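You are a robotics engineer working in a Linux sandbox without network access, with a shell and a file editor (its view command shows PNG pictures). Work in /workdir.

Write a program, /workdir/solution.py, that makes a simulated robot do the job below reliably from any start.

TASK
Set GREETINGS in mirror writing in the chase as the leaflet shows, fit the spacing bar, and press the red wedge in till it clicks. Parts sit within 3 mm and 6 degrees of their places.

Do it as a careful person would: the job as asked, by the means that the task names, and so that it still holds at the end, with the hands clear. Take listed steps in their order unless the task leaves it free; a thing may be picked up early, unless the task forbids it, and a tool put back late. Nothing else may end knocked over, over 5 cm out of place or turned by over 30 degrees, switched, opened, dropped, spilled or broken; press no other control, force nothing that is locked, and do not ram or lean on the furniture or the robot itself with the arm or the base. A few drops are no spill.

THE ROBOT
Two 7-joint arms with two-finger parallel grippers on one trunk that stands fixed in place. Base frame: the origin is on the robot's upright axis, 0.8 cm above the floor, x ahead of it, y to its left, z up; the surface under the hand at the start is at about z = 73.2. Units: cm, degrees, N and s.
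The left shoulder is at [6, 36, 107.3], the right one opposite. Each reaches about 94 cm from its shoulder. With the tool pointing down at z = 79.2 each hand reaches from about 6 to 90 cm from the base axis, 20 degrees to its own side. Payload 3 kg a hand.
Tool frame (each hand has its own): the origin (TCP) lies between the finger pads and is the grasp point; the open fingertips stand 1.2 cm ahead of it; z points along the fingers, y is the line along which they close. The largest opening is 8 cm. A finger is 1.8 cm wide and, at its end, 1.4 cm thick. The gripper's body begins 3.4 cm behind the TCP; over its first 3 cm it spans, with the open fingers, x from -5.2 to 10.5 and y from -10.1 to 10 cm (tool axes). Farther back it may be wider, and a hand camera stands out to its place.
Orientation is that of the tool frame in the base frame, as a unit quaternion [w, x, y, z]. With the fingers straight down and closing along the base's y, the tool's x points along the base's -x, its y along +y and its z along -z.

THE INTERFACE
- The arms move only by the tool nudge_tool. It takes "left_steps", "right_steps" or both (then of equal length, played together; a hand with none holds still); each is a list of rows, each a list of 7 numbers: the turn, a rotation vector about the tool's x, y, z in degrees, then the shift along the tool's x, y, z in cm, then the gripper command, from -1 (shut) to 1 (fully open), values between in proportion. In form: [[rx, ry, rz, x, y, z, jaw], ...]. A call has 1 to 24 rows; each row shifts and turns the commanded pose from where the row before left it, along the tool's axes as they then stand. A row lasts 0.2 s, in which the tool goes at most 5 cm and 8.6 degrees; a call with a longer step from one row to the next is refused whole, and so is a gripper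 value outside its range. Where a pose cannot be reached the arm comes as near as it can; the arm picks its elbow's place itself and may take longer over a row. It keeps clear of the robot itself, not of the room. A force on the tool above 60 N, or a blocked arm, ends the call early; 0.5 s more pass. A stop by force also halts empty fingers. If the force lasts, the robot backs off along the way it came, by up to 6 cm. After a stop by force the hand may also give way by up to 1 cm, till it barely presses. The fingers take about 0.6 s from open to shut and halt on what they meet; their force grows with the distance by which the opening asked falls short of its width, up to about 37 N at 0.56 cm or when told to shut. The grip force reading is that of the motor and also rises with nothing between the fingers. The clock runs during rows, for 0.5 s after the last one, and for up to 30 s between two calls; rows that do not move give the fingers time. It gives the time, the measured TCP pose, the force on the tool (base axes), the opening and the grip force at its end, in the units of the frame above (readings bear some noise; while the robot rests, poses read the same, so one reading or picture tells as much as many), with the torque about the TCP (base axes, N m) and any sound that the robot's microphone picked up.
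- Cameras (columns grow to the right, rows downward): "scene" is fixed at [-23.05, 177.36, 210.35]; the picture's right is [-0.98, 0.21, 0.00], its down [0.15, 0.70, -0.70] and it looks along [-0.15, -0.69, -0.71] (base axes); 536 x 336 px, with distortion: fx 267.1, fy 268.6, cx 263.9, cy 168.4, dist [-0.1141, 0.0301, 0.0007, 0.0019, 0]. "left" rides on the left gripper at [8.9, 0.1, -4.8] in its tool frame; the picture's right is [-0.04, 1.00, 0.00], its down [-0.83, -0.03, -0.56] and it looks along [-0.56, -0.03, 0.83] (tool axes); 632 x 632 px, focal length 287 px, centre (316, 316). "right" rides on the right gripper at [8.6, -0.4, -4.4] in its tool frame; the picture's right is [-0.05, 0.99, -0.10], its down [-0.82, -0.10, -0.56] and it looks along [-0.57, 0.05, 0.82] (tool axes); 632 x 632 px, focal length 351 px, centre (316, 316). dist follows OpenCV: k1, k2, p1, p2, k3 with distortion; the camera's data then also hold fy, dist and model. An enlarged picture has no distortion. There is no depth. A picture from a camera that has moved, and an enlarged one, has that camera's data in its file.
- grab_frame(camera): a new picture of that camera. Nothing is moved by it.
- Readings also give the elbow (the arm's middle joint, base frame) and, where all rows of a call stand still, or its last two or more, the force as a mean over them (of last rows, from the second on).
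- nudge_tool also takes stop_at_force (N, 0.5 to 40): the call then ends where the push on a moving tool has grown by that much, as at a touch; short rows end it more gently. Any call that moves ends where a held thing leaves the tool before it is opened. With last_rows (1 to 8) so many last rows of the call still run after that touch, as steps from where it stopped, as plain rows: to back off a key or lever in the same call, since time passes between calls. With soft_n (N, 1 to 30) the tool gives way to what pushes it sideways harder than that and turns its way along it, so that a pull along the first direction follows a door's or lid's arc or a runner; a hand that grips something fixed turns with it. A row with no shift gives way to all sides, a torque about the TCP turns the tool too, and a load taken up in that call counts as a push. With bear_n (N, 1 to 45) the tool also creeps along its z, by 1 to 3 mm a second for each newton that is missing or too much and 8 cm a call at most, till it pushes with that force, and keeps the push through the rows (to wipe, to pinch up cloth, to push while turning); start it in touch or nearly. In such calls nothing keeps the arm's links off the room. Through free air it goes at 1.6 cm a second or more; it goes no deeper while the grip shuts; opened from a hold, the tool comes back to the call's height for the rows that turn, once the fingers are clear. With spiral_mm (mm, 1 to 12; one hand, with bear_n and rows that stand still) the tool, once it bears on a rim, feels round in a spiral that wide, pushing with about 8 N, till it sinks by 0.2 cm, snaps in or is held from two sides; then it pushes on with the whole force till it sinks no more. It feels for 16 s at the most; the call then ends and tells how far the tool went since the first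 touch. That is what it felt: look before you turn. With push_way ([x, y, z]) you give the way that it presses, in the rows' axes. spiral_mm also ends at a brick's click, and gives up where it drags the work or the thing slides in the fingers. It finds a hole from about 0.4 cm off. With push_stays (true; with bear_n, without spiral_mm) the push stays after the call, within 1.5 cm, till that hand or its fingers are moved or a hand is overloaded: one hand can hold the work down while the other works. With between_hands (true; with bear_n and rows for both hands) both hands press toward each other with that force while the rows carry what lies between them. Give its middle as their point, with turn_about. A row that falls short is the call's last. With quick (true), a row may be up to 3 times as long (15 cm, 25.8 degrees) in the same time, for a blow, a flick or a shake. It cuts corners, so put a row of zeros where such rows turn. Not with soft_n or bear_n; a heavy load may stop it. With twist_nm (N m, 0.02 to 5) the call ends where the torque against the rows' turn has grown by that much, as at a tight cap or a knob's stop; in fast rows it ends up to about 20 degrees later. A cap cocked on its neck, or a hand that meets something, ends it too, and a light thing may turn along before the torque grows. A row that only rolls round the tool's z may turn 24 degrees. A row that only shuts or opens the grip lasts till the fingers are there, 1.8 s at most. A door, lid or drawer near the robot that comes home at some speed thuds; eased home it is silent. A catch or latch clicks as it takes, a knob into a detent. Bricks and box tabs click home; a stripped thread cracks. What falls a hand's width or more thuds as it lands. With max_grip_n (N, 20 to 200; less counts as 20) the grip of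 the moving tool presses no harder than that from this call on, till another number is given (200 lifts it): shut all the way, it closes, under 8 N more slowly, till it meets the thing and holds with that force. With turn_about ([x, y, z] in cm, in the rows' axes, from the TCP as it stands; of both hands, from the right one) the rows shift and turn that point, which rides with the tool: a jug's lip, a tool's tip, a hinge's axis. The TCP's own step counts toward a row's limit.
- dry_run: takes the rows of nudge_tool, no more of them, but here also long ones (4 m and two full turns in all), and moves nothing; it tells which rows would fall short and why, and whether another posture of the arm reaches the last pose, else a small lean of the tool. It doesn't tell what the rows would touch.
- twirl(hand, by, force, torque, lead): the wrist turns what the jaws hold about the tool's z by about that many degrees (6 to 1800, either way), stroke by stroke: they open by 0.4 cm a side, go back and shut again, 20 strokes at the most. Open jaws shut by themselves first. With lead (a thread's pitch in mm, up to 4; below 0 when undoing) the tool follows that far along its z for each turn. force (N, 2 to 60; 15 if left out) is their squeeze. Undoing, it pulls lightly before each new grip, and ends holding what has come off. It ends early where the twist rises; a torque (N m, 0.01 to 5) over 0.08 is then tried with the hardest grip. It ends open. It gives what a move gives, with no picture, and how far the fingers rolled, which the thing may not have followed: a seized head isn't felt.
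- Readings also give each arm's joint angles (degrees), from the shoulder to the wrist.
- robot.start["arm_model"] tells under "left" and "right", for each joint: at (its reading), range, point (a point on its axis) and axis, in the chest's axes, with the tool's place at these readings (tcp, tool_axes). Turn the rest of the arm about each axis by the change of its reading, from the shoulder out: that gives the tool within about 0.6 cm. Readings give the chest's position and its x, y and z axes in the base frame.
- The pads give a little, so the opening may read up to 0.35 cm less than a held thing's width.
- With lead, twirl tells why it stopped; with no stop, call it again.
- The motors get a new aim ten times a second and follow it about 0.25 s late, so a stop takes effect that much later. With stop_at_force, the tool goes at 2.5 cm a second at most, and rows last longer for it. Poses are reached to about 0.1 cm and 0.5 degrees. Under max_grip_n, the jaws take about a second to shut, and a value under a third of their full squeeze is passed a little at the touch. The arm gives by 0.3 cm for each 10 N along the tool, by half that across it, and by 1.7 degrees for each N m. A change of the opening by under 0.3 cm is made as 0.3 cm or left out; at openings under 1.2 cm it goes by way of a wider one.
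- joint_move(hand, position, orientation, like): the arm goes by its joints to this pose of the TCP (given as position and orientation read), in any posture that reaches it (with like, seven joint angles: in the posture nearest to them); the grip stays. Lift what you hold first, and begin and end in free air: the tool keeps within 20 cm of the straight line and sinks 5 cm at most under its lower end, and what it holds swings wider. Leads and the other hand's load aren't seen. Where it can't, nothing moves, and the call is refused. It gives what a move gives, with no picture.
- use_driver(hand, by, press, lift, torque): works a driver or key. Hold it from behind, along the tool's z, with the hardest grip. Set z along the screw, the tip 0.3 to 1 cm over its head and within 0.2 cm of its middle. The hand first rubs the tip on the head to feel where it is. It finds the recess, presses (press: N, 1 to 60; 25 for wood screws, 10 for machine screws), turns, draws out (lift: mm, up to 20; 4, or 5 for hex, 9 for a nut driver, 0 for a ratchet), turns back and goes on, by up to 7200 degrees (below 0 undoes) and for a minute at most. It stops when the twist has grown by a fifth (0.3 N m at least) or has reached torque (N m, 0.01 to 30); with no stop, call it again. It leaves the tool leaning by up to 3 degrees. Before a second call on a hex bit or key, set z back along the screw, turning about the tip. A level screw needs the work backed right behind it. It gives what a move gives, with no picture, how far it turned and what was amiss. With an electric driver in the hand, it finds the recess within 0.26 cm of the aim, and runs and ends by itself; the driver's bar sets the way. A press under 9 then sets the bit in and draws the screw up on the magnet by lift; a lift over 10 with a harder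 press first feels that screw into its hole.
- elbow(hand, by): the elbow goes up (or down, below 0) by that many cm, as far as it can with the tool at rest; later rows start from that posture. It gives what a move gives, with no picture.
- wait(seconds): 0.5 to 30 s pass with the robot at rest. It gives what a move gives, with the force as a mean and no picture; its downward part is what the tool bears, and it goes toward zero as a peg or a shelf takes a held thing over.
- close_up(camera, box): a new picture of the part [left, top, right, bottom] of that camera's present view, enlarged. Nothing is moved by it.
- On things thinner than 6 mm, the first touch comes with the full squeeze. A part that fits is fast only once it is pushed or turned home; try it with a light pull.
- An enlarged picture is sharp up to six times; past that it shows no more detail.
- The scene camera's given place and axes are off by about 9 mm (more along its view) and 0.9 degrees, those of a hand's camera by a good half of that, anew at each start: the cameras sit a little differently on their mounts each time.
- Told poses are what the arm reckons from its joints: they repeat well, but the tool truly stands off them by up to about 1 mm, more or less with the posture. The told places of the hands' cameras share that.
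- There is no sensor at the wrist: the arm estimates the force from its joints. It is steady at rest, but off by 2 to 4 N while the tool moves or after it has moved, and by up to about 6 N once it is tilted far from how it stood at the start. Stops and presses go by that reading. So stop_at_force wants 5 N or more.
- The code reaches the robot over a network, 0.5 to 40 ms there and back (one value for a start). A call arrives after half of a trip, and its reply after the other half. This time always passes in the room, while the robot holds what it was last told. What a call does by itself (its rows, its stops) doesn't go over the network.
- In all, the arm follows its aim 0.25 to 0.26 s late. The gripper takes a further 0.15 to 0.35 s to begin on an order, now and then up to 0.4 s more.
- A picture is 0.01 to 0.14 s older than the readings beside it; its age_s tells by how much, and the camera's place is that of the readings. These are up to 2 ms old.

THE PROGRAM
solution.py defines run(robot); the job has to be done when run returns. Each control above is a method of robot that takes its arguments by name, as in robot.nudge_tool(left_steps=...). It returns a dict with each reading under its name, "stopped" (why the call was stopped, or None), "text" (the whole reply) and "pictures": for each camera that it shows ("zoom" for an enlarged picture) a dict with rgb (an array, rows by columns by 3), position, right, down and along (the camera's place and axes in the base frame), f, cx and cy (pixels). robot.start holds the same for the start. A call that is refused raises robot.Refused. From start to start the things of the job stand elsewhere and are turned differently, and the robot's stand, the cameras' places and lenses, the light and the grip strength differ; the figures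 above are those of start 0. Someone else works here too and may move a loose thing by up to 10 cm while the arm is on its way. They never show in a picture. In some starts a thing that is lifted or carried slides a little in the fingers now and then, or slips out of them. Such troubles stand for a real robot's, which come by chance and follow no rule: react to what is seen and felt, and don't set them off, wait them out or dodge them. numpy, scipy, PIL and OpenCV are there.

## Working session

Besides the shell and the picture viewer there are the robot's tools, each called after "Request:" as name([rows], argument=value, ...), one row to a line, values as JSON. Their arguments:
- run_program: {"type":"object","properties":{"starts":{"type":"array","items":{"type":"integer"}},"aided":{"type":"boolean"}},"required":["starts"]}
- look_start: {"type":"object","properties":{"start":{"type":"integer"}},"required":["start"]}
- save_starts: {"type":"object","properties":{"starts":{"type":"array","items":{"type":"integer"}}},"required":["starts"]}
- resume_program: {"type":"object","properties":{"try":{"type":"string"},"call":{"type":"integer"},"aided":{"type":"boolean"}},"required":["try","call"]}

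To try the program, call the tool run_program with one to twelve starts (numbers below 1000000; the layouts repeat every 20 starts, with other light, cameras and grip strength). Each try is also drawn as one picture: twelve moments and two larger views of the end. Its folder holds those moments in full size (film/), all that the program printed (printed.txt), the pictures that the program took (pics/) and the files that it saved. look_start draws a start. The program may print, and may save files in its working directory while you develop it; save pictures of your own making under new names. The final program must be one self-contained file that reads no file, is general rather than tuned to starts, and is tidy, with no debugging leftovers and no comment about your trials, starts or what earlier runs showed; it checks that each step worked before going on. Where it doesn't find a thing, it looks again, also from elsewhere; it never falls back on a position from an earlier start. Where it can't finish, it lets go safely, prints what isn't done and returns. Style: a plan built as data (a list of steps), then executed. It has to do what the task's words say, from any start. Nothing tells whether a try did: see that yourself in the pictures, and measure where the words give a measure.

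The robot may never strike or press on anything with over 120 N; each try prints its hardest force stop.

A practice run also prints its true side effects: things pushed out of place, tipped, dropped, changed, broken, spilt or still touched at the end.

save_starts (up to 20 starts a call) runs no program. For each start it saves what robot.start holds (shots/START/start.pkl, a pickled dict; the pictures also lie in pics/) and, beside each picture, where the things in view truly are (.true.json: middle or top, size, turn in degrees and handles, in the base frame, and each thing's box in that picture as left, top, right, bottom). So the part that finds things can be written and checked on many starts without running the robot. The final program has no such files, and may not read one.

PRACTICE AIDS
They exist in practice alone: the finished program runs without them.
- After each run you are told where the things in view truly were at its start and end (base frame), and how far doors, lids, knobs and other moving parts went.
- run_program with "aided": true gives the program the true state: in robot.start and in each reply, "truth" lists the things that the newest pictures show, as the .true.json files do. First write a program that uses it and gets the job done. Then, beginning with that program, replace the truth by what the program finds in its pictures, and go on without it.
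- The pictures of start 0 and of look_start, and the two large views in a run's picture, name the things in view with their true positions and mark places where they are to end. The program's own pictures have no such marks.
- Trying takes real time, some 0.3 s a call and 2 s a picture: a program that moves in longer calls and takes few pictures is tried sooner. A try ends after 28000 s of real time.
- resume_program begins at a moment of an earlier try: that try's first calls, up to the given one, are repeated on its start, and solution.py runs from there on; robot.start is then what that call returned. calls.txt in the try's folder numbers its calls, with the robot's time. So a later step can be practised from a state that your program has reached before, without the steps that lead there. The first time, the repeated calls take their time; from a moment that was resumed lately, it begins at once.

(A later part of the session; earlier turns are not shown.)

```bash
cd /workdir && ls && wc -l src/* dev/* 2>/dev/null; cat src/1_shapes.py
```

```text
dev
out
pics
runs
shots
solution.py
src
start0
     215 src/1_shapes.py
     258 src/2_vision.py
     197 src/3_arm.py
     236 src/4_bench.py
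     162 src/5_grasps.py
     244 src/6_skills.py
      41 src/7_plan.py
      35 dev/base.py
      30 dev/chasegeo.py
      43 dev/extract.py
      57 dev/foot.py
      30 dev/foot_survey.py
   41318 dev/geo11.pkl
      14 dev/lib.py
   54744 dev/masks.pkl
       1 dev/mk.sh
      14 dev/mont.py
      21 dev/mosaic.py
      40 dev/plantest.py
      26 dev/poly.py
      22 dev/ratios.py
      13 dev/summ.py
      19 dev/summ2.py
   97780 total
"""Sets GREETINGS in mirror writing in the chase, fits the spacing bar and presses the wedge home.

Lengths are in cm, angles in degrees, poses are 4 x 4 matrices in the base frame. A part's own frame lies in
the middle of its top face, with x along the line of type, y toward the head of the letters and z up.
"""
import itertools
from dataclasses import dataclass, replace

import cv2
import numpy as np
from scipy import fft, ndimage
from scipy.spatial.transform import Rotation

WORD = "GREETINGS"
UP = np.array([0.0, 0.0, 1.0])


# ---------------------------------------------------------------- geometry

def shift(x=0.0, y=0.0, z=0.0):
    pose = np.eye(4)
    pose[:3, 3] = x, y, z
    return pose


def turn(x=0.0, y=0.0, z=0.0):
    pose = np.eye(4)
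    pose[:3, :3] = cv2.Rodrigues(np.radians([x, y, z]))[0]
    return pose


def frame(axes, origin):
    left, _, right = np.linalg.svd(axes)
    pose = shift(*origin)
    pose[:3, :3] = left @ right
    return pose


def inverse(pose):
    return np.linalg.inv(pose)


def apply(pose, points):
    return np.asarray(points, float) @ pose[:3, :3].T + pose[:3, 3]


def unit(vectors):
    return vectors / np.linalg.norm(vectors, axis=-1, keepdims=True)


def rotation_of(pose):
    return Rotation.from_matrix(pose[:3, :3]).as_rotvec(degrees=True)


def yaw_of(pose):
    return np.degrees(np.arctan2(pose[1, 0], pose[0, 0]))


def tilt_of(pose):
    return np.degrees(np.arccos(np.clip(pose[2, 2], -1, 1)))


def levelled(pose):
    return shift(*pose[:3, 3]) @ turn(z=yaw_of(pose))


def wrapped(angle, middle=0.0):
    return (angle - middle + 180) % 360 - 180 + middle


def raised(pose, height):
    return shift(z=height) @ pose


def apart(first, second):
    """The distance and the angle between two poses."""
    step = inverse(first) @ second
    return np.linalg.norm(step[:3, 3]), np.linalg.norm(rotation_of(step))


@dataclass
class Box:
    pose: np.ndarray
    half: np.ndarray

    @classmethod
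    def spanning(cls, pose, corner, opposite):
        corner, opposite = np.array(corner, float), np.array(opposite, float)
        return cls(pose @ shift(*(corner + opposite) / 2), abs(opposite - corner) / 2)

    def distance(self, points):
        """Signed distance of points from the box, below zero inside it."""
        over = abs(apply(inverse(self.pose), points)) - self.half
        return np.linalg.norm(np.maximum(over, 0), axis=-1) + np.minimum(over.max(-1), 0)

    def hides(self, eye, points):
        """Which points the box covers for a camera at eye."""
        inward = inverse(self.pose)
        eye = apply(inward, eye)
        rays = apply(inward, points) - eye + 1e-9
        first, second = (-self.half - eye) / rays, (self.half - eye) / rays
        enter, leave = np.minimum(first, second).max(-1), np.maximum(first, second).min(-1)
        return (enter < leave) & (enter < 1) & (leave > 0)

    def skin(self, spacing):
        """Points all over the box's faces."""
        ticks = [np.linspace(-1, 1, int(np.ceil(2 * half / spacing)) + 1) for half in self.half]
        grid = np.stack(np.meshgrid(*ticks), -1).reshape(-1, 3)
        return apply(self.pose, grid[abs(grid).max(1) == 1] * self.half)


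# ---------------------------------------------------------------- shapes of the parts, at nominal size

BLOCK_DEPTH, BLOCK_HEIGHT, RELIEF = 3.4, 2.35, 0.25
POCKET_LENGTH, POCKET_WIDTH, POCKET_DEPTH = 22.6, 5.3, 1.0
LETTER_GAP, TRAY_FLOOR = 0.016, 0.4

# Block width and the mirrored face's outlines in tenths of a millimetre, with the ink on the left.
TYPEFACE = {
    "A": (3.1, "145,-155 145,-89 130,-89 69,155 -66,155 -130,-89 -145,-89 -145,-155 2,-155 2,-89 -23,-89 -16,-58 "
               "34,-58 41,-89 18,-89 18,-155", "-7,-15 10,62 26,-15"),
    "E": (2.1, "95,-155 95,-90 81,-90 81,90 95,90 95,155 -95,155 -95,37 -33,37 -33,90 1,90 1,26 -22,26 -22,-19 "
               "1,-19 1,-90 -33,-90 -33,-27 -95,-27 -95,-155"),
    "G": (2.7, "-30,-155 15,-155 40,-150 60,-142 78,-131 95,-114 107,-96 119,-65 125,-30 125,30 116,77 107,98 "
               "88,124 71,137 45,149 17,155 -20,155 -48,153 -84,144 -108,132 -108,39 -27,39 -26,71 -19,83 -11,88 "
               "4,88 12,85 19,76 22,58 22,-64 19,-77 7,-87 -14,-86 -22,-78 -26,-68 -26,-54 -9,-54 -9,4 -125,4 "
               "-125,-54 -109,-54 -109,-131 -80,-144"),
    "I": (1.2, "50,-155 50,-90 37,-90 37,90 50,90 50,155 -50,155 -50,90 -37,90 -37,-90 -50,-90 -50,-155"),
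    "L": (1.9, "85,-155 85,-90 71,-90 71,90 85,90 85,155 -30,155 -30,90 -5,90 -5,-90 -30,-90 -30,-54 -85,-54 "
               "-85,-155"),
    "N": (2.9, "-37,-155 50,22 50,-90 36,-90 36,-155 134,-155 134,-90 119,-90 119,90 134,90 134,155 27,155 -52,-3 "
               "-52,90 -38,90 -38,155 -135,155 -135,90 -120,90 -120,-155"),
    "O": (2.8, "22,-155 49,-149 69,-141 92,-124 112,-97 126,-55 130,-22 130,22 126,55 112,97 92,124 69,141 49,149 "
               "22,155 -22,155 -49,149 -69,141 -92,124 -112,97 -126,55 -130,22 -130,-22 -126,-55 -112,-97 -92,-124 "
               "-69,-141 -49,-149 -22,-155",
          "-18,-80 -23,-66 -23,66 -18,80 -8,86 8,86 18,80 23,66 23,-66 18,-80 8,-86 -8,-86"),
    "R": (2.5, "-21,-155 -21,-47 -15,-32 -6,-26 14,-25 14,-90 -6,-90 -6,-155 114,-155 114,-90 100,-90 100,90 114,90 "
               "114,155 -42,155 -68,147 -83,136 -94,119 -101,101 -105,77 -104,48 -96,17 -85,0 -74,-9 -92,-22 "
               "-99,-36 -102,-90 -115,-90 -115,-155", "-19,40 -19,79 -14,86 -6,90 14,90 14,25 -6,25 -14,29"),
    "S": (2.2, "98,-135 98,-59 31,-59 28,-73 19,-81 3,-81 -5,-73 -6,-61 -2,-55 9,-47 39,-36 64,-21 81,-4 92,13 "
               "100,41 100,83 96,102 87,121 66,142 46,151 25,155 -31,154 -62,146 -88,134 -88,62 -30,62 -24,75 "
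               "-12,82 2,78 7,69 3,58 -6,51 -58,28 -76,14 -86,1 -98,-28 -100,-57 -98,-81 -93,-101 -81,-123 -64,-138 "
               "-44,-148 -16,-155 18,-155 62,-148"),
    "T": (2.3, "58,-155 58,-90 40,-90 40,90 57,90 57,61 105,61 105,155 -105,155 -105,61 -57,61 -57,90 -40,90 "
               "-40,-90 -58,-90 -58,-155"),
}

# Mixes of log red, green and blue that rise on leaving a face, whatever the light's colour.
WARMTH = np.array([1.0, 0.3, -1.0], np.float32)
WARM_HUE = np.array([1.0, 0.1, -1.0], np.float32)
NOT_MAHOGANY = np.array([-1.0, 2.4, -1.0], np.float32)
NOT_RED = np.array([-0.7, 1.0, -0.3], np.float32)


class Shape:
    """A part's size, and the outline on its top face as evenly spaced points with their outward normals."""

    def __init__(self, size, loops, tone, spacing):
        self.size, self.tone, self.spacing = np.array(size, float), tone, spacing
        points, normals = [], []
        for loop in loops:
            for start, end in zip(loop, np.roll(loop, -1, 0)):
                count = max(1, round(np.linalg.norm(end - start) / spacing))
                along = unit(end - start)
                points += [start + (end - start) * (k + 0.5) / count for k in range(count)]
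                normals += [(along[1], -along[0], 0)] * count
        self.points, self.normals = np.array(points), np.array(normals)


def rectangle(width, depth):
    return np.array([[1, -1, 0], [1, 1, 0], [-1, 1, 0], [-1, -1, 0]]) * [width / 2, depth / 2, 0]


def letter_shape(width, *outlines):
    loops = [np.array([(*corner.split(","), 0) for corner in outline.split()], float) / 100 for outline in outlines]
    return Shape((width, BLOCK_DEPTH, BLOCK_HEIGHT), loops, WARMTH, 0.12)


SHAPES = {letter: letter_shape(*face) for letter, face in TYPEFACE.items()}
FRONT_PLATE = rectangle(9.0, 1.4)[::-1] + [0, -4.2, 0.1]
SHAPES["chase"] = Shape((29.0, 11.0, 1.8), [rectangle(29.0, 11.0), FRONT_PLATE], WARM_HUE, 0.3)
SHAPES["bar"] = Shape((22.45, 1.8, 2.0), [rectangle(22.45, 1.8)], NOT_MAHOGANY, 0.2)
SHAPES["wedge"] = Shape((1.6, 3.2, 2.1), [rectangle(1.6, 3.2)], NOT_RED, 0.12)
LETTERS = tuple(TYPEFACE)
SPARES = tuple(letter for letter in LETTERS if letter not in WORD)
REVERSIBLE = ("I", "O", "bar", "wedge")


@dataclass(eq=False)
class Part:
    kind: str
    pose: np.ndarray
    scale: float = 1.0

    @property
    def shape(self):
        return SHAPES[self.kind]

    @property
    def size(self):
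        return self.shape.size * self.scale

    @property
    def place(self):
        return self.pose[:3, 3]

    @property
    def box(self):
        return Box(self.pose @ shift(z=-self.size[2] / 2), self.size / 2)

    @property
    def outline(self):
        return apply(self.pose, self.shape.points * self.scale)
```

```bash
cd /workdir && cat src/2_vision.py
```

```text
# ---------------------------------------------------------------- vision

class View:
    """A picture with its camera's pose and the boxes that block its sight."""

    def __init__(self, picture, mount, blockers=()):
        axes = np.stack([picture["right"], picture["down"], picture["along"]], 1)
        self.told = frame(axes, picture["position"])
        self.pose = self.told @ mount
        self.focal = picture["f"]
        self.centre = np.array([picture["cx"], picture["cy"]]) - 0.5
        self.image = np.asarray(picture["rgb"], np.float32) + 6
        self.blockers = list(blockers)

    @property
    def eye(self):
        return self.pose[:3, 3]

    def pixels(self, points):
        local = apply(inverse(self.pose), points)
        return self.centre + self.focal * local[..., :2] / np.maximum(local[..., 2:], 1e-3)

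    def pixel_size(self, point):
        return abs(apply(inverse(self.pose), point)[2]) / self.focal

    def colours(self, points):
        """The colours at a two-dimensional array of points."""
        at = np.clip(self.pixels(points), -1, 1e4).astype(np.float32)
        return cv2.remap(self.image, at, None, cv2.INTER_LINEAR, borderMode=cv2.BORDER_REPLICATE)

    def tones(self, points, mix):
        return np.log(self.colours(points)) @ mix

    def sees(self, points, blockers=()):
        at = self.pixels(points)
        seen = ((at > 2) & (at < np.array(self.image.shape[1::-1]) - 3)).all(-1)
        for box in (*self.blockers, *blockers):
            seen &= ~box.hides(self.eye, points)
        return seen


@dataclass
class Sighting:
    """A part fitted to one view: the outline points that lie on an edge, each with its plane of sight."""
    part: Part
    view: View
    points: np.ndarray
    planes: np.ndarray
    match: float
    visible: float

    @property
    def sure(self):
        return self.match > (0.76 if self.part.kind in LETTERS else 0.6)

    @property
    def merit(self):
        """Length of outline found, less a penalty for what should show and does not."""
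        return (self.match - 0.6) * self.visible * len(self.part.shape.points) * self.part.shape.spacing

    def at_scale(self, scale):
        """The part of known size that would look the same."""
        way = (self.part.place - self.view.eye) * (scale / self.part.scale - 1)
        return Part(self.part.kind, shift(*way) @ self.part.pose, scale)


def slopes_across(view, points, across, along, reach, blur, logarithmic):
    """Offsets along short lines across the outline, and how fast the colours change there."""
    half = int(2 * reach / blur) + 5
    offsets = np.arange(-half, half + 1) * blur / 2
    lines = points[:, None] + offsets[:, None] * across[:, None]
    colours = np.mean([view.colours(lines + share * along[:, None]) for share in (-0.33, 0, 0.33)], 0)
    colours = np.log(colours) if logarithmic else colours
    return offsets[4:-4], 5 * ndimage.gaussian_filter1d(colours, 2, axis=1, order=1, mode="nearest")[:, 4:-4]


def best_peaks(offsets, response, spread):
    """Each line's strongest peak near its middle: where it lies and how high it is, or zeros."""
    before, middle, after = response[:, :-2], response[:, 1:-1], response[:, 2:]
    heights = np.where((middle > before) & (middle >= after), np.maximum(middle, 0), 0)
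    places = offsets[1:-1] + np.diff(offsets)[0] * (after - before) / np.maximum(4 * middle - 2 * (before + after), 1e-6)
    best = np.arange(len(response)), (heights * np.exp(-0.5 * (offsets[1:-1] / spread) ** 2)).argmax(1)
    return places[best] * (heights[best] > 0), heights[best]


def nearest_edges(view, part, reach, blockers):
    """For each visible outline point: its index, the way across the line of sight, and the edge's offset and step."""
    index = np.flatnonzero(view.sees(part.outline, blockers))
    if len(index) < 8:
        return None
    points = part.outline[index]
    outward = part.shape.normals[index] @ part.pose[:3, :3].T
    along = np.cross(part.pose[:3, 2], outward) * part.shape.spacing
    across = unit(np.cross(along, points - view.eye))
    across *= np.sign((across * outward).sum(1))[:, None]
    pixel = view.pixel_size(points.mean(0))
    offsets, slopes = slopes_across(view, points, across, along, reach, max(0.8 * pixel, reach / 7), True)
    response = slopes @ part.shape.tone
    if part.kind in ("bar", "wedge"):
        flank_shows = ((view.eye - points) * outward).sum(1) > 0
        response[flank_shows] = np.linalg.norm(slopes[flank_shows], axis=-1)
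    offset, strength = best_peaks(offsets, response, reach)
    # Hue tells which edge is the right one, but it is blurred; plain brightness tells exactly where the edge lies.
    blur = max(0.6 * pixel, reach / 7)
    offsets, slopes = slopes_across(view, points + offset[:, None] * across, across, along, 2.5 * blur, blur, False)
    return index, across, offset + best_peaks(offsets, np.linalg.norm(slopes, axis=-1), 1.3 * blur)[0], strength


def fit(view, guess, reach, slide=1.0, lift=0.0, lean=0.0, grow=0.0, blockers=()):
    """Lays a part's outline on the picture's edges; slide, lift, lean and grow tell how unsure the guess is."""
    part = replace(guess)
    fine = max(1.1 * view.pixel_size(part.place), 0.025)
    stiffness = 1 / np.maximum([slide, slide, lift, *np.radians([lean, lean, 10]), grow], 1e-6)
    total = np.zeros(7)
    for reach in (*np.geomspace(max(reach, 2 * fine), 2 * fine, 5), 2 * fine):
        edges = nearest_edges(view, part, reach, blockers)
        if edges is None:
            return Sighting(part, view, np.zeros((0, 3)), np.zeros((0, 3)), 0.0, 0.0)
        index, across, offset, strength = edges
        points = part.outline[index]
        lever = points - part.place
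        slopes = np.column_stack([across, np.cross(lever, across), (lever * across).sum(1)])
        clear = np.clip(strength / 0.04 - 0.5, 0, 1)
        change = np.zeros(7)
        for width in (1.0, 0.5, 0.35, 0.35):
            weight = clear / (1 + ((offset - slopes @ change) / (width * reach)) ** 2) ** 2 / (0.5 * reach) ** 2
            change = np.linalg.solve(slopes.T * weight @ slopes + np.diag(stiffness ** 2),
                                     slopes.T @ (weight * offset) - stiffness ** 2 * total)
        total += change
        part.pose = shift(*part.place + change[:3]) @ turn(*np.degrees(change[3:6])) @ shift(*-part.place) @ part.pose
        part.scale *= 1 + change[6]
    hits = clear * np.exp(-0.5 * ((offset - slopes @ change) / fine) ** 2)
    rays = unit(points + offset[:, None] * across - view.eye)
    planes = unit(across - rays * (across * rays).sum(1, keepdims=True)) @ view.pose[:3, :3]
    good = hits > 0.5
    return Sighting(part, view, part.shape.points[index[good]], planes[good], hits.mean(),
                    len(index) / len(part.shape.points))


def level_grid(centre, radius, cell):
    ticks = np.arange(-round(radius / cell), round(radius / cell)) * cell
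    x, y = np.meshgrid(ticks, ticks, indexing="ij")
    return centre + np.stack([x, y, np.zeros_like(x)], -1)


def candidates(view, kinds, centre, radius, scale, cell, least):
    """Upright parts of these kinds, with their tops level with centre, whose outlines roughly match the view."""
    first = SHAPES[kinds[0]]
    grid = level_grid(centre, radius, cell)
    corners = [np.array([x, y, 0]) * cell / 4 for x in (-1, 1) for y in (-1, 1)]
    # A part of one colour covers its footprint at every height, which strips the flanks off its silhouette.
    depths = (0, 0.7, 1.4) if kinds[0] in ("bar", "wedge") else (0,)
    tone = np.max([ndimage.gaussian_filter(np.mean([view.tones(grid + corner - depth * UP, first.tone)
                                                    for corner in corners], 0), 0.6) for depth in depths], 0)
    field = (ndimage.sobel(tone, 0) + 1j * ndimage.sobel(tone, 1)) / 8
    field *= view.sees(grid) / np.hypot(abs(field), 0.06)
    extent = np.linalg.norm(first.size[:2]) / 2 / cell
    side = fft.next_fast_len(len(grid) + int(extent))
    spectrum = fft.fft2(field.astype(np.complex64), (side, side))
    yaws = np.linspace(0, 360, int(4.5 * extent), endpoint=False)
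    found = []
    for kind in kinds:
        points, normals = (xy[:, 0] + 1j * xy[:, 1] for xy in (SHAPES[kind].points, SHAPES[kind].normals))
        best, best_yaw = np.zeros((2, len(grid), len(grid)))
        for yaw in yaws:
            spin = np.exp(1j * np.radians(yaw))
            at = np.round(points * spin * scale / cell)
            stencil = np.zeros((side, side), np.complex64)
            np.add.at(stencil, (at.real.astype(int), at.imag.astype(int)), normals * spin / len(at))
            score = fft.ifft2(spectrum * fft.fft2(stencil).conj()).real[:len(grid), :len(grid)]
            best_yaw[score > best] = yaw
            best = np.maximum(best, score)
        for i, j in np.argwhere((best > least) & (best == ndimage.maximum_filter(best, int(extent / 2)))):
            found.append((best[i, j], Part(kind, shift(*grid[i, j]) @ turn(z=best_yaw[i, j]), scale)))
    return sorted(found, key=lambda entry: -entry[0])


def recognise(view, kinds, centre, radius, scale):
    """Sightings of the upright parts of these kinds around centre, sized as if their tops were level with it."""
    cell = {"chase": 0.5, "bar": 0.25}.get(kinds[0], 0.125)
    rough = candidates(view, kinds, centre, radius, scale, cell, 0.36)[:300]
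    guesses = [guess for score, guess in rough
               if not any(other > score + 0.16 and np.linalg.norm(rival.place - guess.place) < 1.5
                          for other, rival in rough)]
    guesses += [replace(guess, pose=guess.pose @ turn(z=180)) for guess in guesses if guess.kind in ("N", "S")]
    sightings = [fit(view, guess, 2 * cell, lean=1.0, grow=0.1) for guess in guesses]
    kept = []
    for sighting in sorted(sightings, key=lambda each: -each.merit):
        if (sighting.sure and sighting.visible > 0.6 and abs(sighting.part.scale / scale - 1) < 0.2
                and all(other.part.box.distance(sighting.part.outline - 0.8 * UP).min() > -0.2 for other in kept)):
            kept.append(sighting)
    return kept


def adjust(tracks):
    """Solves for a camera's mounting error and for level parts, each given by its sightings from several poses."""
    parts = [replace(track[0].part, pose=levelled(track[0].part.pose)) for track in tracks]
    middle = np.mean([part.place for part in parts], 0)
    # The shared unknowns: the mount's shift and turn, and the slight tilt of the arm's own reckoning.
    stiffness = np.concatenate([[0.1] * 3, [5.0] * 3, [20.0] * 2, [1e-3] * 5 * len(parts)])
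    shared = np.zeros(8)
    for width in (5, 5, 1, 0.3, 0.1, 0.06, 0.06, 0.06):
        mount = shift(*shared[:3]) @ turn(*np.degrees(shared[3:6]))
        sag = shift(*middle) @ turn(*np.degrees(shared[6:])) @ shift(*-middle)
        slopes, misses = [], []
        for number, (part, track) in enumerate(zip(parts, tracks)):
            for sighting in track:
                camera = sag @ sighting.view.told @ mount
                lever = sighting.points * part.scale @ part.pose[:3, :3].T
                local = apply(inverse(camera), part.place + lever)
                planes = sighting.planes @ camera[:3, :3].T
                rows = np.zeros((len(local), len(stiffness)))
                rows[:, :8] = -np.column_stack([sighting.planes, np.cross(local, sighting.planes),
                                                np.cross(part.place + lever - middle, planes)[:, :2]])
                rows[:, 8 + 5 * number:13 + 5 * number] = np.column_stack(
                    [planes, np.cross(lever, planes)[:, 2], (lever * planes).sum(1)])
                slopes.append(rows)
                misses.append((local * sighting.planes).sum(1))
        slopes, misses = np.vstack(slopes), np.concatenate(misses)
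        weight = 1 / (1 + (misses / width) ** 2) ** 2
        pull = stiffness ** 2 * np.pad(shared, (0, 5 * len(parts)))
        change = -np.linalg.solve(slopes.T * weight @ slopes + np.diag(stiffness ** 2),
                                  slopes.T @ (weight * misses) + pull)
        shared += change[:8]
        for part, own in zip(parts, change[8:].reshape(-1, 5)):
            part.pose = shift(*own[:3]) @ part.pose @ turn(z=np.degrees(own[3]))
            part.scale *= 1 + own[4]
    return mount, parts, np.median(abs(misses))


LEAFLET_WIDTH, LEAFLET_HEIGHT, LEAFLET_LEAN = 42.0, 29.7, 26.0
NOT_PAPER = np.array([0.7, -0.6, -0.7], np.float32)


def find_leaflet(views, chase, table):
    """The leaning leaflet behind the chase as a box, found by its paper's lower and side edges, or None."""
    foot = [(0, y, 0, 0, 0, -1) for y in np.linspace(-20, 20, 14)]
    sides = [(0, side * LEAFLET_WIDTH / 2, z, 0, side, 0) for side in (-1, 1) for z in (1, 2.5, 4, 6, 8)]
    points, normals = (apply(turn(y=LEAFLET_LEAN), half) for half in np.hsplit(np.array(foot + sides), 2))
    x, y = np.meshgrid(np.arange(5, 40, 0.6), np.arange(-25, 25, 0.8))
    places = np.column_stack([chase.place[0] + x.ravel(), chase.place[1] + y.ravel(), np.full(x.size, table)])
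    best, pose = 0.4, None
    for yaw in range(-36, 37, 2):
        at = places[:, None] + apply(turn(z=yaw), points)
        out = 0.7 * apply(turn(z=yaw), normals)
        votes, looks = 0, 0.3
        for view in views:
            seen = view.sees(at)
            votes += seen * np.clip((view.tones(at + out, NOT_PAPER) - view.tones(at - out, NOT_PAPER)) / 0.4, -1, 1)
            looks += seen
        score = (votes / looks).mean(1)
        if score.max() > best:
            best, pose = score.max(), shift(*places[score.argmax()]) @ turn(z=yaw) @ turn(y=LEAFLET_LEAN)
    if pose is None:
        return None
    return Box.spanning(pose, (-1.0, -LEAFLET_WIDTH / 2 - 1.5, -2), (20, LEAFLET_WIDTH / 2 + 1.5, LEAFLET_HEIGHT + 1))
```

```bash
cd /workdir && cat src/3_arm.py src/4_bench.py
```

```text
# ---------------------------------------------------------------- arms

DOWNWARD = turn(y=180)
FINGERTIP, PAD_MIDDLE, PAD_HALF, WIDEST = 1.22, 0.32, 0.9, 8.0


class Trouble(Exception):
    """Something did not go as expected; the step looks again and has another go."""


def hand_pose(place, yaw, tilt=0.0):
    """Fingers down with the camera toward the robot at yaw 0; a tilt about the closing line raises the camera."""
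    return shift(*place) @ turn(z=yaw) @ turn(y=tilt) @ DOWNWARD


def finger_boxes(tool, opening):
    inner = opening / 2
    return [Box.spanning(tool, (-wide, side * (inner + near), top), (wide, side * (inner + far), bottom))
            for side in (-1, 1) for wide, near, far, top, bottom in
            ((PAD_HALF, 0, 1.45, -0.6, FINGERTIP), (1.0, 0.6, 2.0, -1.4, -0.6), (1.1, 0.8, 2.6, -3.4, -1.4))]


PALM = Box.spanning(np.eye(4), (-2.5, -10.2, -11), (2.5, 10.2, -3.4))
FINGER_SKIN = np.vstack([box.skin(0.4) for box in finger_boxes(np.eye(4), 1e-3)])


class Arm:
    """One arm with its gripper and its hand camera."""

    def __init__(self, robot, side):
        self.robot, self.side = robot, side
        self.sign = 1 if side == "left" else -1
        self.reading = robot.start
        self.aim = self.pose
        self.opening = self.width
        self.load = None
        self.parked = False
        self.mount = np.eye(4)
        self.lens = View(robot.start["pictures"][side], self.mount)
        self.camera = inverse(self.pose) @ self.lens.told
        eye = self.camera[:3, 3]
        body = [PALM, Box.spanning(np.eye(4), eye + [-1.8, -2.4, -4.5], eye + [2.2, 2.4, 0.9]),
                Box.spanning(np.eye(4), (-5.3, -2, -10), (0, 2, -4.5)),
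                Box.spanning(np.eye(4), (-6.5, -6.5, -26), (6.5, 6.5, -11))]
        self.body_skin = np.vstack([box.skin(spacing) for box, spacing in zip(body, (2, 1, 1.5, 5))])
        model = robot.start["arm_model"][side]
        shoulder, elbow, wrist, flange = (np.array(model["point"][k]) for k in (0, 3, 4, 6))
        self.shoulder = np.array(robot.start["chest position"]) + shoulder @ np.array(robot.start["chest axes"])
        self.upper_arm, self.forearm = np.linalg.norm(elbow - shoulder), np.linalg.norm(wrist - elbow)
        self.hand_length = abs((model["tcp"] - wrist) @ model["axis"][6])
        self.wrist_offset = np.linalg.norm(np.cross(flange - wrist, model["axis"][6]))
        self.roll_range = np.sort(self.sign * np.array(model["range"][6]))

    @property
    def pose(self):
        w, x, y, z = self.reading[f"{self.side}_orientation"]
        return frame(Rotation.from_quat([x, y, z, w]).as_matrix(), self.reading[f"{self.side}_position"])

    @property
    def width(self):
        return self.reading[f"{self.side}_gripper_width"]

    @property
    def force(self):
        return np.array(self.reading[f"{self.side}_ft_force"])

    def skin(self, opening):
        """Points all over the hand, in the tool's frame."""
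        fingers = FINGER_SKIN + np.sign(FINGER_SKIN[:, 1:2]) * [0, opening / 2, 0]
        return np.vstack([fingers, self.body_skin])

    def posture(self, tool):
        """With the elbow up: the reach to spare, the wrist's bend, and its roll."""
        axis = tool[:3, 2]
        flange = tool[:3, 3] - self.hand_length * axis - self.shoulder
        forearm = unit(flange)
        for _ in range(3):
            outward = unit(forearm - axis * (forearm @ axis))
            wrist = flange - self.wrist_offset * outward
            span = np.linalg.norm(wrist)
            cosine = (span ** 2 + self.forearm ** 2 - self.upper_arm ** 2) / (2 * span * self.forearm)
            slope = np.arcsin(wrist[2] / span) - np.arccos(min(cosine, 1)) - np.radians(12)
            forearm = np.append(unit(wrist[:2]) * np.cos(slope), np.sin(slope))
        bend = np.degrees(np.arccos(forearm @ axis)) * (1 if outward @ unit(flange) > -0.2 else -1)
        roll = np.degrees(np.arctan2(-outward @ tool[:3, 1], -outward @ tool[:3, 0]))
        return self.upper_arm + self.forearm - span, bend, wrapped(roll, self.roll_range.mean())

    def strain(self, tool):
        """Zero for an easy pose, growing toward the arm's limits, infinite beyond them."""
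        spare, bend, roll = self.posture(tool)
        roll_left = min(roll - self.roll_range[0], self.roll_range[1] - roll)
        if spare < 0.35 or bend < 10 or roll_left < 7:
            return np.inf
        return max(0, 1 - spare / 2) + max(0, 1 - bend / 22) + max(0, 1 - roll_left / 30)

    def heading(self, tool):
        """The hand's yaw, counted the way round that the wrist can turn."""
        x, y, _ = tool[:3, 3] - self.shoulder
        yaw = np.degrees(np.arctan2(-tool[0, 1], tool[1, 1]))
        return wrapped(yaw, np.degrees(np.arctan2(y, x)) + self.posture(tool)[2])

    def between(self, waypoints, pace):
        """Poses one row apart along straight lines through the waypoints."""
        poses = []
        for start, end in zip(waypoints, waypoints[1:]):
            spin = self.heading(end) - self.heading(start)
            if apart(start, end)[1] < 15:
                spin = wrapped(spin)
            lean = rotation_of(inverse(turn(z=spin) @ start) @ end)
            way = end[:3, 3] - start[:3, 3]
            count = int(max(np.linalg.norm(way) / pace, (abs(spin) + np.linalg.norm(lean)) / 8.2)) + 1
            for share in np.arange(1, count + 1) / count:
                axes = (turn(z=share * spin) @ start @ turn(*share * lean))[:3, :3]
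                poses.append(frame(axes, start[:3, 3] + share * way))
        return poses

    def rows(self, poses):
        steps = [inverse(before) @ after for before, after in zip([self.aim, *poses], poses)]
        return [[float(value) for value in (*rotation_of(step), *step[:3, 3], 2 * self.opening / WIDEST - 1)]
                for step in steps]

    def reaches(self, waypoints):
        """Whether the robot itself finds this path in reach."""
        poses = []
        for leg in zip([self.aim, *waypoints], waypoints):
            poses += self.between(leg, 100)[::-12][::-1]
        try:
            reply = self.robot.dry_run(**{f"{self.side}_steps": self.rows(poses)})
        except self.robot.Refused:
            return False
        return "would fall short" not in reply["text"]

    def move(self, *waypoints, pace=4.5, dwell=0, **options):
        """Goes through the waypoints and tells why the robot stopped on the way, if it did."""
        self.parked = False
        poses = self.between([self.aim, *waypoints], pace)
        poses += [waypoints[-1] if waypoints else self.aim] * dwell
        for first in range(0, len(poses), 24):
            batch = poses[first:first + 24]
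            self.reading = self.robot.nudge_tool(**{f"{self.side}_steps": self.rows(batch)}, **options)
            self.aim = self.pose if self.reading["stopped"] or "bear_n" in options else batch[-1]
            if self.reading["stopped"]:
                return self.reading["stopped"]
        return None

    def go(self, *waypoints, **options):
        """A move through free air, which has to arrive."""
        stopped = self.move(*waypoints, **options)
        if stopped:
            raise Trouble(f"the {self.side} hand was stopped: {stopped}")
        if self.astray():
            self.move(dwell=3)
        if self.astray():
            self.aim = self.pose
            if self.move(waypoints[-1], dwell=1, stop_at_force=10) or self.astray():
                self.aim = self.pose
                raise Trouble(f"the {self.side} hand fell short of its pose")

    def astray(self):
        distance, angle = apart(self.aim, self.pose)
        return distance > 0.25 or angle > 1.2

    def settle(self, target):
        """Trims away the small error that the joints' friction leaves, and keeps that trim for the next moves."""
        for _ in range(3):
            distance, angle = apart(target, self.pose)
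            if distance < 0.035 and angle < 0.3:
                return
            if self.move(target @ inverse(self.pose) @ self.aim):
                raise Trouble(f"the {self.side} hand was stopped: {self.reading['stopped']}")
            self.aim = target

    def set_jaws(self, opening):
        self.opening = min(opening, WIDEST)
        self.move(dwell=4)

    def blockers(self):
        boxes = [*finger_boxes(self.pose, self.width), Box(self.pose @ PALM.pose, PALM.half)]
        return [Box(box.pose, box.half + 0.06) for box in boxes]

    def snap(self):
        picture = self.robot.grab_frame(camera=self.side)["pictures"][self.side]
        return View(picture, self.mount, self.blockers())

    def zoom(self, points):
        """An enlarged picture that takes in these points, as far as they are in view."""
        self.lens.pose = self.pose @ self.camera @ self.mount
        limit = np.array(self.lens.image.shape[1::-1])
        at = np.clip(self.lens.pixels(points), 0, limit)
        side = int(np.clip(np.ptp(at, axis=0).max(), limit.min() / 6, limit.min()))
        left, top = np.clip((at.min(0) + at.max(0) - side) / 2, 0, limit - side).astype(int).tolist()
        if side > 0.85 * limit.min():
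            return self.snap()
        reply = self.robot.close_up(camera=self.side, box=[left, top, left + side, top + side])
        return View(reply["pictures"]["zoom"], self.mount, self.blockers())


# ---------------------------------------------------------------- what lies where, and getting about

NOMINAL_TABLE = 73.7
CRUISE = 3.8


def ring(centre, radius):
    angles = np.radians(np.arange(0, 360, 30))
    return centre + radius * np.column_stack([np.cos(angles), np.sin(angles), 0 * angles])


class Bench:
    """Keeps track of the things on the table, and moves the hands among them."""

    def __init__(self, robot):
        self.arms = [Arm(robot, "right"), Arm(robot, "left")]
        self.table = NOMINAL_TABLE
        self.scale = 1.0
        self.chase = None
        self.leaflet = None
        self.loose = []
        self.seated = []
        self.on_trays = []
        self.lost = []
        self.overviews = []

    def in_chase(self):
        """The seated parts, which are recorded in the chase's frame, in the base frame."""
        return [replace(part, pose=self.chase.pose @ part.pose) for part in self.seated]

    def obstacles(self, but=()):
        parts = [*self.loose, *self.in_chase(), *filter(None, [self.chase])]
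        return [part.box for part in parts if part not in but] + [*filter(None, [self.leaflet])]

    def clearance(self, points, obstacles):
        """How near the points come to the table or an obstacle, up to 1 cm."""
        least = min(1.0, points[:, 2].min() - self.table - TRAY_FLOOR)
        low = points[points[:, 2] < self.table + 6]
        for box in obstacles:
            near = points if box is self.leaflet else low
            least = box.distance(near).min(initial=least)
        return least

    def route(self, arm, start, goal, opening, load=None):
        """Waypoints from start to goal, over the parts and clear of the leaflet, or None."""
        skin = arm.skin(opening)
        if load:
            skin = np.vstack([skin, load.box.skin(1.5)])
        leave, arrive = (raised(pose, max(0, self.table + CRUISE - apply(pose, skin)[:, 2].min()))
                         for pose in (start, goal))
        for back in (0, 6, 12, 20):
            detour = [shift(x=-np.clip(pose[0, 3] - 45, 0, back)) @ pose for pose in (leave, arrive)] if back else []
            waypoints = [leave, *detour, arrive]
            if self.leaflet is None:
                return [*waypoints, goal]
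            gaps = [self.leaflet.distance(apply(pose, skin)).min() for pose in [leave, *arm.between(waypoints, 3)]]
            if min(gaps) > min(gaps[0], gaps[-1], 1.5) - 0.2:
                return [*waypoints, goal]
        return None

    def travel(self, arm, goal, opening=None):
        for other in self.arms:
            if other is not arm:
                self.park(other)
        self.cross(arm, goal, opening)

    def cross(self, arm, goal, opening=None):
        waypoints = self.route(arm, arm.aim, goal, max(arm.width, opening or 0), arm.load)
        if waypoints is None:
            raise Trouble("the leaflet is in the way")
        if opening is not None:
            if apart(arm.aim, waypoints[0])[0] > 0.1:
                arm.go(waypoints[0], pace=2)
            arm.opening = opening
        arm.go(*waypoints, pace=2.5 if arm.load else 4.5, dwell=1)

    def park(self, arm):
        if not arm.parked:
            self.cross(arm, hand_pose((44, 44 * arm.sign, self.table + 24), -20 * arm.sign))
            arm.parked = True

    def viewpoint(self, arm, target, distance, swing=0, tilt=10):
        """A free pose from which the camera sees the target as steeply as can be, with its rank, or None."""
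        x, y, _ = target - arm.shoulder
        yaw = np.degrees(np.arctan2(y, x)) + swing
        obstacles = self.obstacles()
        options = itertools.product((0, 8, 16, 24, 32), (22, 30), (1.0, 0.6, 0.3))
        for rank, (lower, ahead, share) in enumerate(sorted(options, key=lambda o: o[0] + o[1] - 30 * o[2])):
            sight = np.array([-np.sin(np.radians(ahead)), 0, np.cos(np.radians(ahead))])
            pose = (hand_pose(target, yaw - swing * (1 - share), tilt - lower)
                    @ shift(*-(arm.camera[:3, 3] + distance * sight)))
            if arm.strain(pose) < 0.6 and self.clearance(apply(pose, arm.skin(WIDEST)) - 3 * UP, obstacles) >= 1:
                return rank, pose
        return None

    def face(self, target, distance):
        """Brings the better placed hand's camera over the target and returns that arm, or None."""
        options = [(found[0], np.linalg.norm(target - arm.shoulder), arm, found[1])
                   for arm in self.arms if (found := self.viewpoint(arm, target, distance))]
        if not options:
            return None
        *_, arm, pose = min(options, key=lambda option: option[:2])
        self.travel(arm, pose, WIDEST)
        return arm

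    def top_height(self, kind):
        return self.table + SHAPES[kind].size[2] * self.scale + (0 if kind == "chase" else TRAY_FLOOR)

    def spot(self, view, kinds, centre, radius):
        return recognise(view, kinds, np.array([*centre[:2], self.top_height(kinds[0])]), radius, self.scale)

    def sized(self, sighting):
        """The set's parts share the chase's scale, so from close by their apparent size tells their height."""
        part = sighting.part
        if part.kind in SPARES:
            return part
        if np.linalg.norm(part.place - sighting.view.eye) < 20:
            return sighting.at_scale(self.scale)
        return replace(part, scale=self.scale)

    def scan(self, arm, centre, radius):
        """Looks around centre and brings the record of the loose parts there up to date."""
        view = arm.zoom(ring(centre, radius))
        seen = [self.sized(sighting) for kinds in (LETTERS, ("wedge",), ("bar",))
                for sighting in self.spot(view, kinds, centre, max(radius + 1, 14 * (kinds == ("bar",))))]
        fixed = [part.box for part in self.in_chase()] + [*filter(None, [self.leaflet])]
        seen = [part for part in seen if all(box.distance(part.place - 0.5 * UP) > 0 for box in fixed)]
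        fresh = []
        for part in seen:
            known = next((old for old in self.loose if old.kind == part.kind and old not in fresh
                          and np.linalg.norm(old.place - part.place) < 1.5), part)
            if part.kind in REVERSIBLE and apart(known.pose, part.pose)[1] > 90:
                part.pose = part.pose @ turn(z=180)
            known.pose, known.scale = levelled(part.pose), part.scale
            fresh.append(known)
        unseen = [old for old in self.loose if old not in fresh
                  and all(part.box.distance(old.place - UP) > 0 for part in fresh)
                  and (np.linalg.norm((old.outline - centre)[:, :2], axis=1).max() > radius
                       or not view.sees(old.outline).all())]
        self.lost += [old for old in self.loose if old not in fresh + unseen]
        self.loose = fresh + unseen
        return fresh

    def last_seen(self, kind):
        return [part.place for part in self.lost if part.kind == kind][-1:]

    def search(self, enough, first=()):
        """Scans the places given and then the whole table, nearest the chase's ends first, until it has enough."""
        x, y, z = self.chase.place
        offsets = sorted(itertools.product((0, 12, -18), (30, -28, 0, 16, -14, 46, -42)),
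                         key=lambda offset: abs(offset[0]) + abs(abs(offset[1]) - 29))
        sweep = [(np.array([x + ahead, y + aside, z]), 17) for ahead, aside in offsets]
        for centre, radius in [*((place, 13) for place in first), *sweep]:
            if enough():
                return True
            arm = self.face(centre, 1.6 * radius)
            if arm:
                self.scan(arm, centre, radius)
        return bool(enough())

    def survey(self):
        """Finds the chase and the leaflet from high above."""
        views, sightings = [], []
        for x, y, tilt in ((52, 20, -12), (48, 32, 0), (60, 16, -5)):
            for arm in self.arms:
                self.cross(arm, hand_pose((x, y * arm.sign, self.table + 28), 0, tilt), WIDEST)
            for arm in self.arms:
                views.append(arm.snap())
                sightings += self.spot(views[-1], ("chase",), (70, y * arm.sign), 42)
            if sightings:
                self.chase = max(sightings, key=lambda sighting: sighting.merit).part
                self.leaflet = find_leaflet(views, self.chase, self.table)
            if self.leaflet:
                break
        if not self.chase:
            raise Trouble("the chase is nowhere to be seen")
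        self.overviews = views

    def calibrate(self, arm, kinds, centre, radius):
        """Works out how the hand's camera really sits from views all round some parts, and returns those parts."""
        tracks = []
        for swing, tilt, distance in ((-55, 15, 21), (0, -12, 27), (0, 25, 19), (55, 0, 25), (100, 20, 21)):
            found = self.viewpoint(arm, centre, distance, -arm.sign * swing, tilt)
            if not found:
                continue
            self.travel(arm, found[1], WIDEST)
            for sighting in self.spot(arm.zoom(ring(centre, radius)), kinds, centre, radius + 2):
                part = sighting.part
                track = next((track for track in tracks if track[0].part.kind == part.kind
                              and np.less(apart(track[0].part.pose, part.pose), (2.5, 5)).all()), None)
                if track:
                    track.append(sighting)
                else:
                    tracks.append([sighting])
        tracks = [track for track in tracks if len(track) >= 4]
        if not tracks:
            raise Trouble(f"too few views to calibrate the {arm.side} camera")
        mount, parts, miss = adjust(tracks)
        if miss > 0.03:
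            raise Trouble(f"the {arm.side} camera's views disagree")
        arm.mount = mount
        return parts

    def nearest_first(self, place):
        return sorted(self.arms, key=lambda arm: np.linalg.norm(place - arm.shoulder))

    def calibrate_cameras(self):
        """One camera is calibrated on the letters, the other on the chase, which gives the table's height too."""
        def letters():
            return [part.place for part in self.loose if part.kind in LETTERS]

        self.loose = []
        if not self.search(lambda: len(letters()) >= 4):
            raise Trouble("the letters are nowhere to be seen")
        middle = np.median(letters(), 0)
        near, far = self.nearest_first(middle)
        self.loose = self.calibrate(near, LETTERS, middle, 11)
        self.relocate_chase()
        self.chase = self.calibrate(far, ("chase",), self.chase.place, 16)[0]
        self.scale = self.chase.scale
        self.table = self.chase.place[2] - self.chase.size[2]
        for view, arm in zip(self.overviews, itertools.cycle(self.arms)):
            view.pose = view.told @ arm.mount
        self.leaflet = find_leaflet(self.overviews, self.chase, self.table) or self.leaflet

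    def relocate_chase(self):
        """Finds the chase again, wherever it may have been pushed."""
        for offset, distance in (((0, 0, 0), 30), ((-8, 10, 0), 36), ((-8, -10, 0), 36)):
            arm = self.face(self.chase.place + offset, distance)
            found = arm and self.spot(arm.snap(), ("chase",), self.chase.place, 32)
            if found:
                self.chase.pose = levelled(found[0].part.pose)
                return
        raise Trouble("the chase is no longer to be seen")
```

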